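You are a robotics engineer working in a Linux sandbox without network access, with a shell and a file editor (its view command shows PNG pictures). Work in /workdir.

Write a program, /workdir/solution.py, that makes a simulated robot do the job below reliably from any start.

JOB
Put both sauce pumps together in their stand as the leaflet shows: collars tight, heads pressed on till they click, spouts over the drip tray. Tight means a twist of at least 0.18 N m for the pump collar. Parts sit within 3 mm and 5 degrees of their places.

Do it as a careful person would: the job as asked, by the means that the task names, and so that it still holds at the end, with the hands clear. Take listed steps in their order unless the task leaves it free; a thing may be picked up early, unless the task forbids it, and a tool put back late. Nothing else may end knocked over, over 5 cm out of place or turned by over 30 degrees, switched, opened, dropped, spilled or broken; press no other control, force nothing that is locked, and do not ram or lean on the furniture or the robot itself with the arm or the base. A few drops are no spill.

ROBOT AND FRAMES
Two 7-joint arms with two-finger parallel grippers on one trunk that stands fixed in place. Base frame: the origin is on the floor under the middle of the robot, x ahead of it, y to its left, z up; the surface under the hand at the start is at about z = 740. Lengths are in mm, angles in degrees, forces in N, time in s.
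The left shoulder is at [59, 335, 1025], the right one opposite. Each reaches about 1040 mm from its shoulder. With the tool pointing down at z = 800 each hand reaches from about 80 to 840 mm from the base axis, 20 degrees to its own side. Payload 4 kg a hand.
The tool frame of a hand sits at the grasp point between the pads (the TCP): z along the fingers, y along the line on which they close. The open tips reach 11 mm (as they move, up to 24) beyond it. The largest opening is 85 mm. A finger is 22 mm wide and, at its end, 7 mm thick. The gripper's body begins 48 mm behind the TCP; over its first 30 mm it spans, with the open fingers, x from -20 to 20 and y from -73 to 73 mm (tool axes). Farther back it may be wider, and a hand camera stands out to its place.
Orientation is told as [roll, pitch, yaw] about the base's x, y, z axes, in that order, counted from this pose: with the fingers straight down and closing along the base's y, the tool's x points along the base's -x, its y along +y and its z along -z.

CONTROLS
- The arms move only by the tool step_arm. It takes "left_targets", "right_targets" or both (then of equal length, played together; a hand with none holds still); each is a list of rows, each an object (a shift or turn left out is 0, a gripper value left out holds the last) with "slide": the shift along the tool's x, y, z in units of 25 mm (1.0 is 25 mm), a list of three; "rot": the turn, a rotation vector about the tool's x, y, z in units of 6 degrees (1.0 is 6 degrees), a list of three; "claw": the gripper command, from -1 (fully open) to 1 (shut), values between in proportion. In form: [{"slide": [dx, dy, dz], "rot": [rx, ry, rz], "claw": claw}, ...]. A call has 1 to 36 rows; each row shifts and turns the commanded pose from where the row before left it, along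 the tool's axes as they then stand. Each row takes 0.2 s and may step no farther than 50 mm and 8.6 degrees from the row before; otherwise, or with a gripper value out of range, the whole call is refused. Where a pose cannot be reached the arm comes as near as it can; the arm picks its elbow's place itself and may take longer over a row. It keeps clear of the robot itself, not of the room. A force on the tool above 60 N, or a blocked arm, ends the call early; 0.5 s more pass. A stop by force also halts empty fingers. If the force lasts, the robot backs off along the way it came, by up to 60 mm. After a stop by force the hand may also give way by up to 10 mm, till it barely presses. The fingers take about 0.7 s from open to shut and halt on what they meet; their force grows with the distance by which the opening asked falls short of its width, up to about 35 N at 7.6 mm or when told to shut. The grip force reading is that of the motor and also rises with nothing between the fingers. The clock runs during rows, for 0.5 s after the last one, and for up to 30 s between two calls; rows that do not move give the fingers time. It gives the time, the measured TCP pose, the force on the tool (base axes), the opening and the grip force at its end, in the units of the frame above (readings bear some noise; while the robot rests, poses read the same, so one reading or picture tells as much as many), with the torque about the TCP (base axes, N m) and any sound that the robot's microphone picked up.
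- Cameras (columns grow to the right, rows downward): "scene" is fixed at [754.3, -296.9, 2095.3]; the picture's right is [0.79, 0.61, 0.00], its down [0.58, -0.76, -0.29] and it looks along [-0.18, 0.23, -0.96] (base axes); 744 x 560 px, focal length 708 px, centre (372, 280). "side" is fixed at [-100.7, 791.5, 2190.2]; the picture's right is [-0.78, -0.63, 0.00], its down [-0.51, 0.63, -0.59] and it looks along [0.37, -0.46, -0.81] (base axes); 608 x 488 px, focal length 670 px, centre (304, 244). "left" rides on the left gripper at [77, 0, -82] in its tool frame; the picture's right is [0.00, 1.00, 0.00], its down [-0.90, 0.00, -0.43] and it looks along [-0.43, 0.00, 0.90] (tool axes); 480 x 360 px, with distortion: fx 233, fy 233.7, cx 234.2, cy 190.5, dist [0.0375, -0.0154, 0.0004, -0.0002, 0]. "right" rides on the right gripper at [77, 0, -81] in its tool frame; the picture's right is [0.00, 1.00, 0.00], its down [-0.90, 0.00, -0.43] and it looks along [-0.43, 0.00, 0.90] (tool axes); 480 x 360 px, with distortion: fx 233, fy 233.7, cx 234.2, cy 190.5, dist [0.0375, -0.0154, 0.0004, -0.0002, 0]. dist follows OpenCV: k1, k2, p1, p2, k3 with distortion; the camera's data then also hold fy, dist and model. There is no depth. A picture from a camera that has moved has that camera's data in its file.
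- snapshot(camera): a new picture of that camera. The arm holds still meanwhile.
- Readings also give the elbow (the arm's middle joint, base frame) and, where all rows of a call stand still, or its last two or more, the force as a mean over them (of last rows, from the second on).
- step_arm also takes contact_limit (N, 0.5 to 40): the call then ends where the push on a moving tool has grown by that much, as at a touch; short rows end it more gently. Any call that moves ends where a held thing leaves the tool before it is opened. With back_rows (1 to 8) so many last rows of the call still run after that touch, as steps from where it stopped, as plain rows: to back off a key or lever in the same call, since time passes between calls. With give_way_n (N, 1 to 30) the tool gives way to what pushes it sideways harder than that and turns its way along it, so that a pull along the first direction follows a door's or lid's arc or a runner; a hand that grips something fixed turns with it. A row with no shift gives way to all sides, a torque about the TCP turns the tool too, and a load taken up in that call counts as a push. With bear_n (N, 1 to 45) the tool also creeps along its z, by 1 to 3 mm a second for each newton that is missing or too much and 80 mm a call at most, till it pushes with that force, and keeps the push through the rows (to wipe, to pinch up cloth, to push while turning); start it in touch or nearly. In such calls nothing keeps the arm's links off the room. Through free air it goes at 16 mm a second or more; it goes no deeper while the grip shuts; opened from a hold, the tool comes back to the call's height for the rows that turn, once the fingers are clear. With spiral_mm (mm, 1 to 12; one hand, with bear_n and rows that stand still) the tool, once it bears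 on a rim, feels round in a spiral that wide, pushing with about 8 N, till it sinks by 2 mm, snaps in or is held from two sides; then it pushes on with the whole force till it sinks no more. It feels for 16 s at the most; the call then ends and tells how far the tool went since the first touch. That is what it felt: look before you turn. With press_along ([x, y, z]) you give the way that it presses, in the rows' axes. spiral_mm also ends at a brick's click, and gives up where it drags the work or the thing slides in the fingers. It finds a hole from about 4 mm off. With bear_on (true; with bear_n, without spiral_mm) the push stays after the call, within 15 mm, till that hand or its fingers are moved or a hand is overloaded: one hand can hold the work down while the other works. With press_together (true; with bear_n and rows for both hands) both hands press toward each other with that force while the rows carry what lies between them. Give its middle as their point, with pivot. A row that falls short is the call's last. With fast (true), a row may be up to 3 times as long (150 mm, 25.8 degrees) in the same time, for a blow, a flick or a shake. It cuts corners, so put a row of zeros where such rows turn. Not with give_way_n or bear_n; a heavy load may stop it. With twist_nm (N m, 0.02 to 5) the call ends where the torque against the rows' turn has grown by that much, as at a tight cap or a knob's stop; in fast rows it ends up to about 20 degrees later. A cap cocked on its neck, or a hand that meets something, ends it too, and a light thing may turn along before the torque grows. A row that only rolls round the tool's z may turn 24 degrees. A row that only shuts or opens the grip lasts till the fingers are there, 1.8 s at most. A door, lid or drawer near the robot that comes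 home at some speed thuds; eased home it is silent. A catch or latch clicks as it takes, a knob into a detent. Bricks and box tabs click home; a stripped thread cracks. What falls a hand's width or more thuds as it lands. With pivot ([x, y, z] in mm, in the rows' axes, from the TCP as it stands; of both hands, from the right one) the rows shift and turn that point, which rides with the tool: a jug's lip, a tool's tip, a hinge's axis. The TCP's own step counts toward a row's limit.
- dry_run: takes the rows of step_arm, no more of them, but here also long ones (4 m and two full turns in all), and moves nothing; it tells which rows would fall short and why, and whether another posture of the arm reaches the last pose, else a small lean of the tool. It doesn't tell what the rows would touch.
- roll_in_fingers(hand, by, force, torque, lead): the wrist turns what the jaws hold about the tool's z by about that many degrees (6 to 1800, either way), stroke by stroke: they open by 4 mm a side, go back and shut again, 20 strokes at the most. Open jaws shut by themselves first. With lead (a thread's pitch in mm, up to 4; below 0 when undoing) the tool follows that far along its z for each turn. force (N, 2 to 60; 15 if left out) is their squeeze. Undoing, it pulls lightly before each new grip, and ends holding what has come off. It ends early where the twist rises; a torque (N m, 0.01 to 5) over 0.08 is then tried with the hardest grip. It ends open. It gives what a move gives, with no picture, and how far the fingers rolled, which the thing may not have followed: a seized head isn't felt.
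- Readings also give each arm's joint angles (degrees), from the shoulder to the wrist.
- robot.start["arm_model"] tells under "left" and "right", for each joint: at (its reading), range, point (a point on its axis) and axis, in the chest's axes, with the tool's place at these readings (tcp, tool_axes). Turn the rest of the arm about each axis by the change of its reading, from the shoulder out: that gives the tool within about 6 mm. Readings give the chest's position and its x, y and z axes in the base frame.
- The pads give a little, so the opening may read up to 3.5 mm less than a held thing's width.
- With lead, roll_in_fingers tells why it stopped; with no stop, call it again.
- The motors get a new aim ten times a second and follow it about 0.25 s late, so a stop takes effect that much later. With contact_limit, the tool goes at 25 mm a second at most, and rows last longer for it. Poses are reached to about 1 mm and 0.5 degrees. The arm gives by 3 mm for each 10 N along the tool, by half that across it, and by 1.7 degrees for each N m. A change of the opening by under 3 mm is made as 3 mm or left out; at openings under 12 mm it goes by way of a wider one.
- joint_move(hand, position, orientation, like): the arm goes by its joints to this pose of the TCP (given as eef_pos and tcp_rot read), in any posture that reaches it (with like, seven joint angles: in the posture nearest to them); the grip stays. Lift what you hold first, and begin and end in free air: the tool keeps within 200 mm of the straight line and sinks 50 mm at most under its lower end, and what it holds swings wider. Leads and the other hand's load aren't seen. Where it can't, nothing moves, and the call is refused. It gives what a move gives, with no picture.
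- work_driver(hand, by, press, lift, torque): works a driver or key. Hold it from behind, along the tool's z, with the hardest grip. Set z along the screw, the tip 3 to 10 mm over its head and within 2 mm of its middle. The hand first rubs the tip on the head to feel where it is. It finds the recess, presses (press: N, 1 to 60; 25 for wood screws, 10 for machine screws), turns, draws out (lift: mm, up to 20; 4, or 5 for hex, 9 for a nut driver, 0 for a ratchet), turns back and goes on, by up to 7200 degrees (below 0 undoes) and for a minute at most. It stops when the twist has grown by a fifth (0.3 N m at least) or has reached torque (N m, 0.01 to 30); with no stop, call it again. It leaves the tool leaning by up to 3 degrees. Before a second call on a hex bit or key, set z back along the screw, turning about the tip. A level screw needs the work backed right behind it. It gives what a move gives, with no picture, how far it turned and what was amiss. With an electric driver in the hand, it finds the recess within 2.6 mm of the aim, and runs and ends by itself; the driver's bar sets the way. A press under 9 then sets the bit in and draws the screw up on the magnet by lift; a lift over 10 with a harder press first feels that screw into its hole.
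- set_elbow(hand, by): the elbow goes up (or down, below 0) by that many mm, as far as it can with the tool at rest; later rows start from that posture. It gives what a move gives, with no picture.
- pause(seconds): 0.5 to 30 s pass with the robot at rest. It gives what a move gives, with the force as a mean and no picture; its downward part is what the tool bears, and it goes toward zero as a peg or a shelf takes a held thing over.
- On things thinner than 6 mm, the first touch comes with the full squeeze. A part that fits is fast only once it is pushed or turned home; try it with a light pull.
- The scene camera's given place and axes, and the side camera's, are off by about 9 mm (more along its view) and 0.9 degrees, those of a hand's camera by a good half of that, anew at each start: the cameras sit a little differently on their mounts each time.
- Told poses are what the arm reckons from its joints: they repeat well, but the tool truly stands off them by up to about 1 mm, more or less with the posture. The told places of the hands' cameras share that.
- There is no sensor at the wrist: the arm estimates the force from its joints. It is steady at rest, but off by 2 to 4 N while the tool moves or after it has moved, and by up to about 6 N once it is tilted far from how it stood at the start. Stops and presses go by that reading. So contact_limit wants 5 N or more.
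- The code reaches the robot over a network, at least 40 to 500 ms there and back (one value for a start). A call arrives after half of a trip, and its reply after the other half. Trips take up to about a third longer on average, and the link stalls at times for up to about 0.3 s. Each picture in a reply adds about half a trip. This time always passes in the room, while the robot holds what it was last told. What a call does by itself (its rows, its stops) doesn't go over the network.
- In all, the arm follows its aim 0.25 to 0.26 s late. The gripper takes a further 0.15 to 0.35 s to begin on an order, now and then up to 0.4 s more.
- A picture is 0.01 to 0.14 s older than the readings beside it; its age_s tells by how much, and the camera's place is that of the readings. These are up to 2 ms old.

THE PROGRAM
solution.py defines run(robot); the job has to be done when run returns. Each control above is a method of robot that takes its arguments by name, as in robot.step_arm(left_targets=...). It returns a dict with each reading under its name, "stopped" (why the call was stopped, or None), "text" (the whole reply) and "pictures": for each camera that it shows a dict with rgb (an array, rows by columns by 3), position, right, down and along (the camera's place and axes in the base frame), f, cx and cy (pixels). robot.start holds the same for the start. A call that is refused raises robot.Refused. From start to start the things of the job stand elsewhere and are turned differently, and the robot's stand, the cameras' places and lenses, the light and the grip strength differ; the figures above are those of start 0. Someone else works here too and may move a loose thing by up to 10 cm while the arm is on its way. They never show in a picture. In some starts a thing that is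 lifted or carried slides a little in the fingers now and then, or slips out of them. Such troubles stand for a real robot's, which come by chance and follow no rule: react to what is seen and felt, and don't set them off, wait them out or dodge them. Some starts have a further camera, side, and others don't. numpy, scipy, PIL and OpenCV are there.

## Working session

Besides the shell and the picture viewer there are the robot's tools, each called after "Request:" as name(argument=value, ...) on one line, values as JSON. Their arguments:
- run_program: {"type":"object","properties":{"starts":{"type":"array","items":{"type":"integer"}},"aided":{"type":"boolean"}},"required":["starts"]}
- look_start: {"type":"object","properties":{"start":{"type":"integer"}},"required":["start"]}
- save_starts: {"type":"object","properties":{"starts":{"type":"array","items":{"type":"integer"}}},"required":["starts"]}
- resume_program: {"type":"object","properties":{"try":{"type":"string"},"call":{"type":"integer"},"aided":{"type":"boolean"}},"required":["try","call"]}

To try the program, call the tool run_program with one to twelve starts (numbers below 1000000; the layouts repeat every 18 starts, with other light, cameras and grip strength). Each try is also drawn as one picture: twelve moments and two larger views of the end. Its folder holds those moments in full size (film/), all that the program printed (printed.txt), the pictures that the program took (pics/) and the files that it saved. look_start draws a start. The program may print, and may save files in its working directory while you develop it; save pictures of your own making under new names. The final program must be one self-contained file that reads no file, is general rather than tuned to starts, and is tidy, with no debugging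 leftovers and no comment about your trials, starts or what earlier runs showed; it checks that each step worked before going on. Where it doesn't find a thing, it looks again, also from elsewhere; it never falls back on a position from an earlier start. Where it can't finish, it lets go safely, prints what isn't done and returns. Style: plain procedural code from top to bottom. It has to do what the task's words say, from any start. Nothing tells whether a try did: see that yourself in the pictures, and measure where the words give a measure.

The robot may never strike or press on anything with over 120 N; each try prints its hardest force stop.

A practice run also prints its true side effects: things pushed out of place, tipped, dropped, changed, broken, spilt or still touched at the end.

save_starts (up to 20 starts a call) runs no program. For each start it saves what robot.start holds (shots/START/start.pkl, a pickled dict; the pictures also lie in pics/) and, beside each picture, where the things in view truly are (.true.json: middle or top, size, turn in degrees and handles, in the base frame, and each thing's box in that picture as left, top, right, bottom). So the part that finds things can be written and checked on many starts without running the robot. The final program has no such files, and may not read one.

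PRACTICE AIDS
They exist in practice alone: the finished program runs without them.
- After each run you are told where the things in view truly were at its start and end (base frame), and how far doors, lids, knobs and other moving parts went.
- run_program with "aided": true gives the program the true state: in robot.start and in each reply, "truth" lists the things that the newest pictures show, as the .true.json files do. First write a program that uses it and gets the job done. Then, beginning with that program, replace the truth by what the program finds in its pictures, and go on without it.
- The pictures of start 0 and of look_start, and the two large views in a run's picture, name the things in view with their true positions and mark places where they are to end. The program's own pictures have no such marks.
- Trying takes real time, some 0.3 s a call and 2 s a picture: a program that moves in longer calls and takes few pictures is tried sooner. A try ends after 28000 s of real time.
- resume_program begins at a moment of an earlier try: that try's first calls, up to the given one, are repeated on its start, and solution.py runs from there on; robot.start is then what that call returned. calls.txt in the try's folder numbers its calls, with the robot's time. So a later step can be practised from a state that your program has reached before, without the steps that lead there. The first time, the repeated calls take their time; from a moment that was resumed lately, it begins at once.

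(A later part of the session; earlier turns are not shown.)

View /workdir/runs/051_start349/film.png

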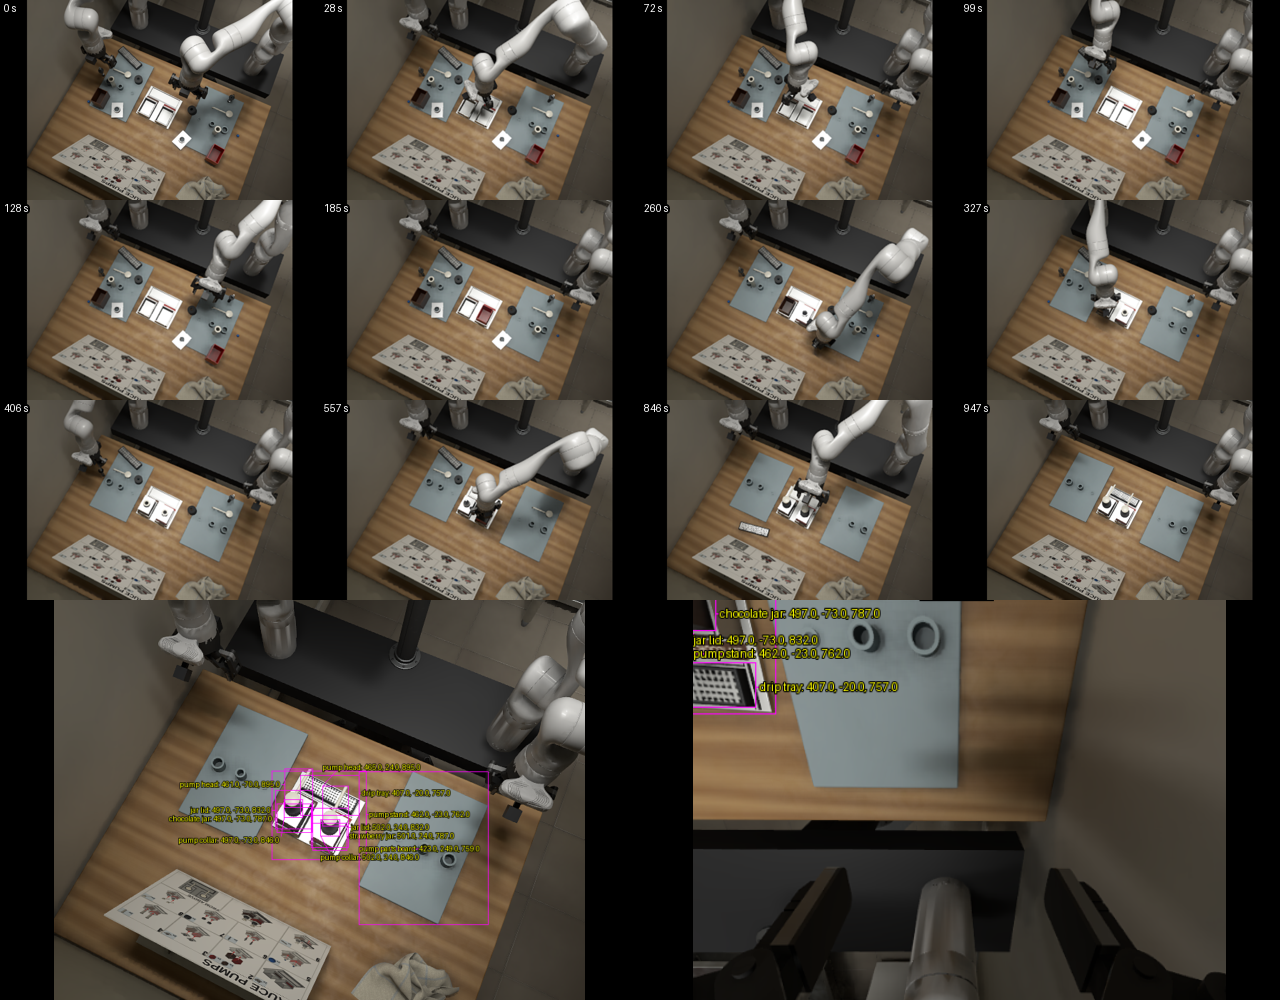

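Request:
run_program(starts=[360,361,362,363,364,365])

```text
start 360: the program ran to its end; ended at 1115 s after 465 calls; force stops 0; side effects: none; picture: runs/052_start360/film.png
truly, at the start (base frame, mm): pump stand middle [618.0, 5.0, 762.0], turned -14.0 degrees; strawberry jar middle [723.0, 271.0, 787.0], turned -119.0 degrees; jar lid middle [650.0, 188.0, 762.0], turned -94.0 degrees; pump barrel middle [587.0, 298.0, 796.0], turned 16.0 degrees; valve ball middle [582.0, 153.0, 757.0], turned -77.0 degrees; pump plunger middle [530.0, 249.0, 801.0], turned 32.0 degrees; chocolate jar middle [684.0, -311.0, 789.0], turned -172.0 degrees; jar lid middle [670.0, -188.0, 762.0], turned -29.0 degrees; pump barrel middle [498.0, -366.0, 786.0], turned 42.0 degrees; valve ball middle [606.0, -275.0, 757.0], turned 2.0 degrees; pump plunger middle [532.0, -299.0, 801.0], turned 90.0 degrees; drip tray middle [374.0, -245.0, 759.0], turned -113.0 degrees; pump collar middle [474.0, 186.0, 763.0], turned -94.0 degrees; pump head middle [406.0, 311.0, 760.0], turned -121.0 degrees; pump collar middle [477.0, -178.0, 763.0], turned -89.0 degrees; pump head middle [478.0, -274.0, 763.0], turned 1.0 degrees
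truly, at the end (base frame, mm): pump stand middle [618.0, 5.0, 762.0], turned -14.0 degrees; strawberry jar middle [581.0, 53.0, 787.0], turned 165.0 degrees; jar lid middle [675.0, 29.0, 832.0], turned -14.0 degrees; pump barrel middle [675.0, 29.0, 806.0], turned 28.0 degrees; valve ball middle [581.0, 53.0, 770.0], turned -62.0 degrees; pump plunger middle [581.0, 53.0, 842.0], turned 9.0 degrees; chocolate jar middle [674.0, 29.0, 787.0], turned -14.0 degrees; jar lid middle [581.0, 53.0, 832.0], turned -16.0 degrees; pump barrel middle [581.0, 53.0, 806.0], turned 69.0 degrees; valve ball middle [675.0, 29.0, 770.0], turned 15.0 degrees; pump plunger middle [675.0, 30.0, 842.0], turned 165.0 degrees; drip tray middle [605.0, -46.0, 757.0], turned -14.0 degrees; pump collar middle [581.0, 53.0, 846.0], turned -123.0 degrees; pump head middle [572.0, 18.0, 895.0], turned -14.0 degrees; pump collar middle [675.0, 29.0, 846.0], turned -30.0 degrees; pump head middle [666.0, -5.0, 895.0], turned -14.0 degrees
Both pumps are put together.

start 361: the program ran to its end; ended at 842 s after 424 calls; force stops 0; side effects: none; picture: runs/052_start361/film.png
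truly, at the start (base frame, mm): pump stand middle [482.0, -4.0, 762.0], turned -21.0 degrees; strawberry jar middle [595.0, 313.0, 789.0], turned 51.0 degrees; jar lid middle [476.0, 385.0, 754.0], turned -77.0 degrees; pump barrel middle [655.0, 156.0, 753.0], turned -111.0 degrees; valve ball middle [318.0, 193.0, 757.0], turned -103.0 degrees; pump plunger middle [507.0, 301.0, 801.0], turned -19.0 degrees; chocolate jar middle [619.0, -333.0, 787.0], turned 82.0 degrees; jar lid middle [523.0, -239.0, 762.0], turned -4.0 degrees; pump barrel middle [589.0, -216.0, 796.0], turned 156.0 degrees; valve ball middle [375.0, -308.0, 757.0], turned -54.0 degrees; pump plunger middle [435.0, -241.0, 801.0], turned 28.0 degrees; drip tray middle [300.0, -291.0, 759.0], turned -75.0 degrees; pump collar middle [458.0, 147.0, 763.0], turned -169.0 degrees; pump head middle [315.0, 290.0, 763.0], turned 136.0 degrees; pump collar middle [380.0, -180.0, 763.0], turned -90.0 degrees; pump head middle [440.0, -390.0, 753.0], turned 65.0 degrees
truly, at the end (base frame, mm): pump stand middle [482.0, -4.0, 762.0], turned -21.0 degrees; strawberry jar middle [451.0, 48.0, 787.0], turned -22.0 degrees; jar lid middle [451.0, 48.0, 832.0], turned 157.0 degrees; pump barrel middle [450.0, 48.0, 806.0], turned 151.0 degrees; valve ball middle [450.0, 48.0, 770.0], turned -118.0 degrees; pump plunger middle [541.0, 13.0, 842.0], turned -49.0 degrees; chocolate jar middle [540.0, 13.0, 787.0], turned 158.0 degrees; jar lid middle [540.0, 13.0, 832.0], turned -23.0 degrees; valve ball middle [540.0, 14.0, 770.0], turned 136.0 degrees; pump plunger middle [451.0, 48.0, 842.0], turned 43.0 degrees; drip tray middle [463.0, -54.0, 757.0], turned -21.0 degrees; pump collar middle [540.0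, 13.0, 846.0], turned -159.0 degrees; pump head middle [528.0, -20.0, 895.0], turned -21.0 degrees; pump collar middle [451.0, 48.0, 846.0], turned -152.0 degrees; pump head middle [438.0, 14.0, 895.0], turned -20.0 degrees; pump parts board middle [440.0, 245.0, 759.0], turned -90.0 degrees
Both pumps are put together.

start 362: the program ran to its end; ended at 905 s after 398 calls; force stops 0; side effects: none; picture: runs/052_start362/film.png
truly, at the start (base frame, mm): pump stand middle [454.0, 11.0, 762.0], turned -100.0 degrees; strawberry jar middle [694.0, 266.0, 789.0], turned 65.0 degrees; jar lid middle [682.0, 174.0, 762.0], turned 107.0 degrees; pump barrel middle [487.0, 221.0, 796.0], turned 14.0 degrees; valve ball middle [466.0, 159.0, 757.0], turned 87.0 degrees; pump plunger middle [499.0, 278.0, 801.0], turned -139.0 degrees; chocolate jar middle [654.0, -320.0, 789.0], turned -139.0 degrees; jar lid middle [632.0, -191.0, 762.0], turned -180.0 degrees; pump barrel middle [529.0, -158.0, 796.0], turned -89.0 degrees; valve ball middle [539.0, -270.0, 757.0], turned 168.0 degrees; pump plunger middle [513.0, -387.0, 791.0], turned 54.0 degrees; drip tray middle [372.0, -305.0, 759.0], turned -69.0 degrees; pump collar middle [637.0, 390.0, 753.0], turned -60.0 degrees; pump head middle [392.0, 280.0, 760.0], turned -127.0 degrees; pump collar middle [480.0, -180.0, 763.0], turned -90.0 degrees; pump head middle [474.0, -275.0, 763.0], turned 175.0 degrees
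truly, at the end (base frame, mm): pump stand middle [454.0, 11.0, 762.0], turned -100.0 degrees; strawberry jar middle [499.0, 53.0, 787.0], turned 79.0 degrees; jar lid middle [482.0, -42.0, 832.0], turned 78.0 degrees; pump barrel middle [500.0, 53.0, 806.0], turned -14.0 degrees; valve ball middle [500.0, 53.0, 770.0], turned 80.0 degrees; pump plunger middle [482.0, -42.0, 842.0], turned 178.0 degrees; chocolate jar middle [482.0, -42.0, 787.0], turned -101.0 degrees; jar lid middle [500.0, 53.0, 832.0], turned -102.0 degrees; pump barrel middle [482.0, -43.0, 806.0], turned -73.0 degrees; valve ball middle [482.0, -43.0, 770.0], turned -163.0 degrees; pump plunger middle [500.0, 53.0, 842.0], turned 85.0 degrees; drip tray middle [400.0, 21.0, 757.0], turned 80.0 degrees; pump collar middle [482.0, -42.0, 846.0], turned -179.0 degrees; pump head middle [447.0, -35.0, 895.0], turned -101.0 degrees; pump collar middle [500.0, 53.0, 846.0], turned -94.0 degrees; pump head middle [465.0, 60.0, 895.0], turned -100.0 degrees
Both pumps are put together.

start 363: the program ran to its end; ended at 835 s after 439 calls; force stops 0; side effects: none; picture: runs/052_start363/film.png
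truly, at the start (base frame, mm): pump stand middle [473.0, 5.0, 762.0], turned 157.0 degrees; strawberry jar middle [589.0, 292.0, 789.0], turned -124.0 degrees; jar lid middle [602.0, 198.0, 762.0], turned -91.0 degrees; pump barrel middle [503.0, 314.0, 796.0], turned -91.0 degrees; valve ball middle [525.0, 154.0, 757.0], turned 88.0 degrees; pump plunger middle [503.0, 249.0, 801.0], turned -91.0 degrees; chocolate jar middle [624.0, -366.0, 786.0], turned 159.0 degrees; jar lid middle [571.0, -185.0, 762.0], turned -98.0 degrees; pump barrel middle [438.0, -374.0, 786.0], turned 21.0 degrees; valve ball middle [529.0, -402.0, 747.0], turned -139.0 degrees; pump plunger middle [583.0, -259.0, 801.0], turned 154.0 degrees; drip tray middle [357.0, -350.0, 759.0], turned 94.0 degrees; pump collar middle [389.0, 187.0, 763.0], turned -165.0 degrees; pump head middle [408.0, 276.0, 763.0], turned -73.0 degrees; pump collar middle [429.0, -178.0, 763.0], turned -89.0 degrees; pump head middle [430.0, -274.0, 763.0], turned 1.0 degrees
truly, at the end (base frame, mm): pump stand middle [473.0, 5.0, 762.0], turned 157.0 degrees; strawberry jar middle [503.0, -49.0, 787.0], turned 157.0 degrees; jar lid middle [503.0, -49.0, 832.0], turned -23.0 degrees; valve ball middle [415.0, -10.0, 770.0], turned 113.0 degrees; pump plunger middle [504.0, -49.0, 842.0], turned -121.0 degrees; chocolate jar middle [415.0, -10.0, 787.0], turned 156.0 degrees; jar lid middle [415.0, -10.0, 832.0], turned 155.0 degrees; pump barrel middle [415.0, -10.0, 806.0], turned 56.0 degrees; valve ball middle [503.0, -50.0, 770.0], turned -84.0 degrees; pump plunger middle [415.0, -10.0, 842.0], turned 174.0 degrees; drip tray middle [493.0, 55.0, 757.0], turned 157.0 degrees; pump collar middle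 [415.0, -10.0, 846.0], turned 176.0 degrees; pump head middle [517.0, -16.0, 895.0], turned 157.0 degrees; pump collar middle [503.0, -49.0, 846.0], turned -109.0 degrees; pump head middle [429.0, 23.0, 895.0], turned 157.0 degrees; pump parts board middle [488.0, 250.0, 759.0], turned -91.0 degrees
Both pumps are put together.

start 364: the program ran to its end; ended at 977 s after 479 calls; force stops 0; side effects: none; picture: runs/052_start364/film.png
truly, at the start (base frame, mm): pump stand middle [375.0, 2.0, 762.0], turned 164.0 degrees; strawberry jar middle [546.0, 329.0, 789.0], turned -54.0 degrees; jar lid middle [416.0, 402.0, 752.0], turned -124.0 degrees; pump barrel middle [408.0, 212.0, 796.0], turned -152.0 degrees; valve ball middle [519.0, 165.0, 757.0], turned -161.0 degrees; pump plunger middle [352.0, 219.0, 801.0], turned 161.0 degrees; chocolate jar middle [513.0, -385.0, 784.0], turned -180.0 degrees; jar lid middle [555.0, -195.0, 762.0], turned -90.0 degrees; pump barrel middle [431.0, -367.0, 786.0], turned -76.0 degrees; valve ball middle [421.0, -309.0, 757.0], turned 31.0 degrees; pump plunger middle [499.0, -254.0, 801.0], turned 169.0 degrees; drip tray middle [328.0, -220.0, 759.0], turned 20.0 degrees; pump collar middle [592.0, 189.0, 763.0], turned -90.0 degrees; pump head middle [279.0, 201.0, 760.0], turned -31.0 degrees; pump collar middle [367.0, -329.0, 763.0], turned -99.0 degrees; pump head middle [586.0, -420.0, 753.0], turned -2.0 degrees
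truly, at the end (base frame, mm): pump stand middle [375.0, 2.0, 762.0], turned 164.0 degrees; strawberry jar middle [411.0, -46.0, 787.0], turned 163.0 degrees; jar lid middle [319.0, -21.0, 832.0], turned 162.0 degrees; pump barrel middle [411.0, -45.0, 806.0], turned 178.0 degrees; valve ball middle [411.0, -45.0, 770.0], turned -173.0 degrees; pump plunger middle [412.0, -45.0, 842.0], turned 138.0 degrees; chocolate jar middle [319.0, -21.0, 787.0], turned 163.0 degrees; jar lid middle [411.0, -46.0, 832.0], turned 162.0 degrees; pump barrel middle [318.0, -22.0, 806.0], turned -34.0 degrees; pump plunger middle [318.0, -21.0, 842.0], turned -165.0 degrees; drip tray middle [388.0, 54.0, 757.0], turned -16.0 degrees; pump collar middle [411.0, -46.0, 846.0], turned 178.0 degrees; pump head middle [328.0, 14.0, 895.0], turned 165.0 degrees; pump collar middle [319.0, -21.0, 846.0], turned -72.0 degrees; pump head middle [421.0, -10.0, 895.0], turned 164.0 degrees; pump parts board middle [440.0, 245.0, 759.0], turned -90.0 degrees
Both pumps are put together.

start 365: the program ran to its end; ended at 840 s after 422 calls; force stops 0; side effects: none; picture: runs/052_start365/film.png
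truly, at the start (base frame, mm): pump stand middle [485.0, -7.0, 762.0], turned -15.0 degrees; strawberry jar middle [535.0, 247.0, 789.0], turned 109.0 degrees; jar lid middle [595.0, 395.0, 754.0], turned 174.0 degrees; pump barrel middle [389.0, 243.0, 796.0], turned 27.0 degrees; valve ball middle [511.0, 401.0, 747.0], turned 54.0 degrees; pump plunger middle [315.0, 249.0, 801.0], turned -44.0 degrees; chocolate jar middle [588.0, -335.0, 789.0], turned -22.0 degrees; jar lid middle [576.0, -206.0, 762.0], turned -49.0 degrees; pump barrel middle [490.0, -286.0, 796.0], turned -114.0 degrees; valve ball middle [409.0, -349.0, 757.0], turned 177.0 degrees; pump plunger middle [506.0, -399.0, 791.0], turned 153.0 degrees; drip tray middle [287.0, -304.0, 759.0], turned 128.0 degrees; pump collar middle [528.0, 138.0, 761.0], turned -14.0 degrees; pump head middle [379.0, 346.0, 760.0], turned 160.0 degrees; pump collar middle [380.0, -180.0, 763.0], turned -90.0 degrees; pump head middle [380.0, -276.0, 763.0], turned 0.0 degrees
truly, at the end (base frame, mm): pump stand middle [485.0, -7.0, 762.0], turned -15.0 degrees; strawberry jar middle [448.0, 41.0, 787.0], turned -16.0 degrees; jar lid middle [449.0, 41.0, 832.0], turned 163.0 degrees; pump barrel middle [542.0, 17.0, 806.0], turned 6.0 degrees; valve ball middle [542.0, 17.0, 770.0], turned 154.0 degrees; pump plunger middle [449.0, 40.0, 842.0], turned -61.0 degrees; chocolate jar middle [541.0, 16.0, 787.0], turned -16.0 degrees; jar lid middle [542.0, 17.0, 832.0], turned -17.0 degrees; pump barrel middle [449.0, 40.0, 806.0], turned -62.0 degrees; valve ball middle [449.0, 40.0, 770.0], turned -2.0 degrees; pump plunger middle [542.0, 17.0, 842.0], turned -164.0 degrees; drip tray middle [470.0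, -59.0, 757.0], turned 165.0 degrees; pump collar middle [449.0, 41.0, 846.0], turned -135.0 degrees; pump head middle [440.0, 6.0, 895.0], turned -15.0 degrees; pump collar middle [542.0, 17.0, 846.0], turned 179.0 degrees; pump head middle [532.0, -18.0, 895.0], turned -15.0 degrees
Both pumps are put together.
```

```bash
cd /workdir && for d in runs/051_* runs/052_*; do echo "$d $(grep pause $d/calls.txt | tr '\n' ';') $(cmp -s $d/solution.py solution.py && echo same)"; done; md5sum solution.py; cat src/*.py | md5sum
```

```text
runs/051_start348  same
runs/051_start349 399 836.0 s pause; same
runs/051_start350  same
runs/051_start351  same
runs/051_start352  same
runs/051_start353 130 269.9 s pause; same
runs/051_start354  same
runs/051_start355  same
runs/051_start356  same
runs/051_start357  same
runs/051_start358  same
runs/051_start359  same
runs/052_start360  same
runs/052_start361  same
runs/052_start362  same
runs/052_start363  same
runs/052_start364  same
runs/052_start365  same
9bdef0dfcf50a24d057ca6969c14561d  solution.py
9bdef0dfcf50a24d057ca6969c14561d  -
```

View /workdir/runs/052_start364/film.png

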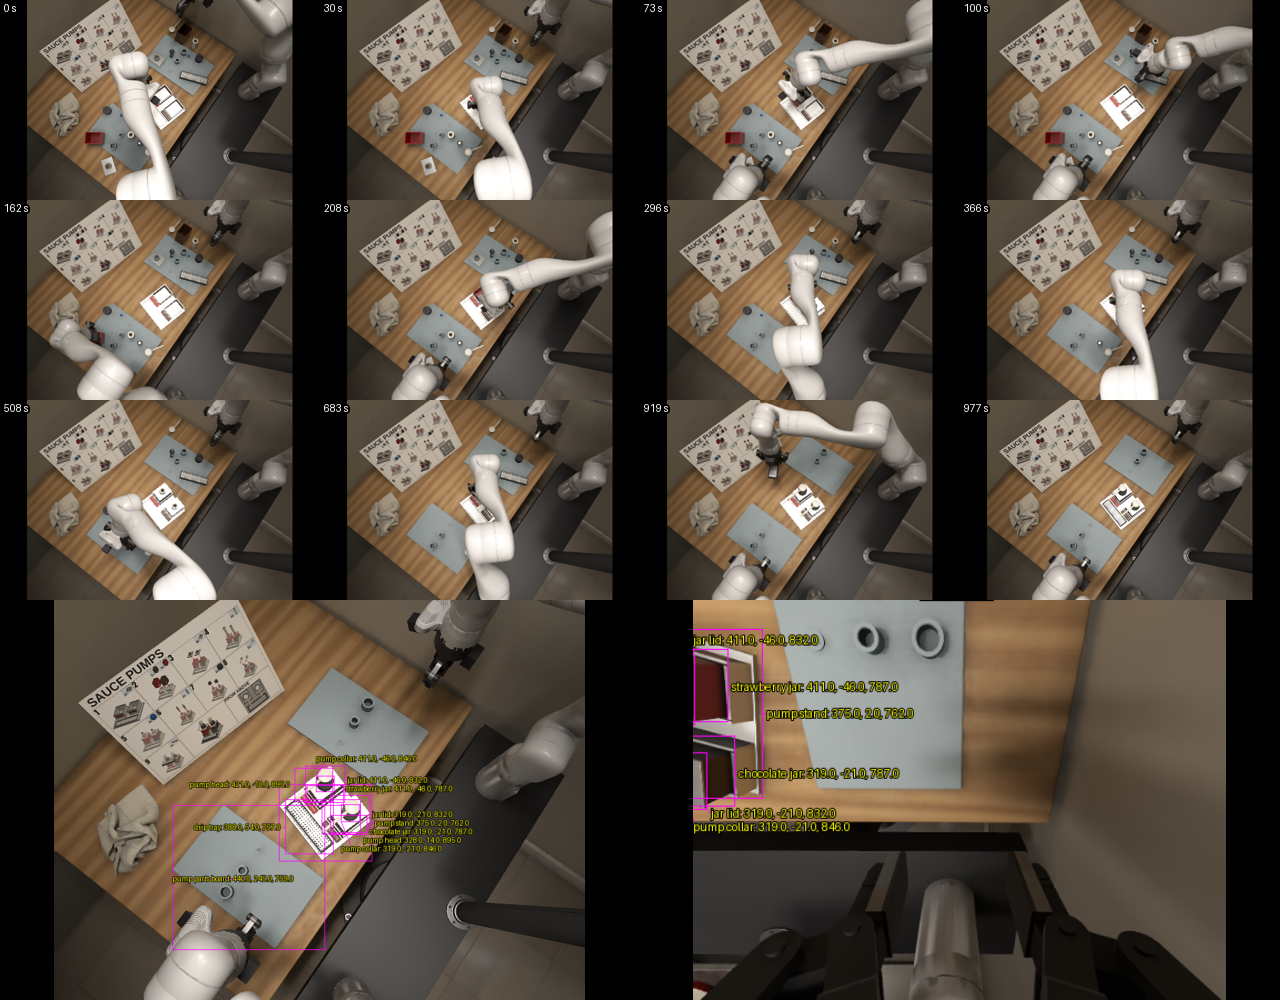

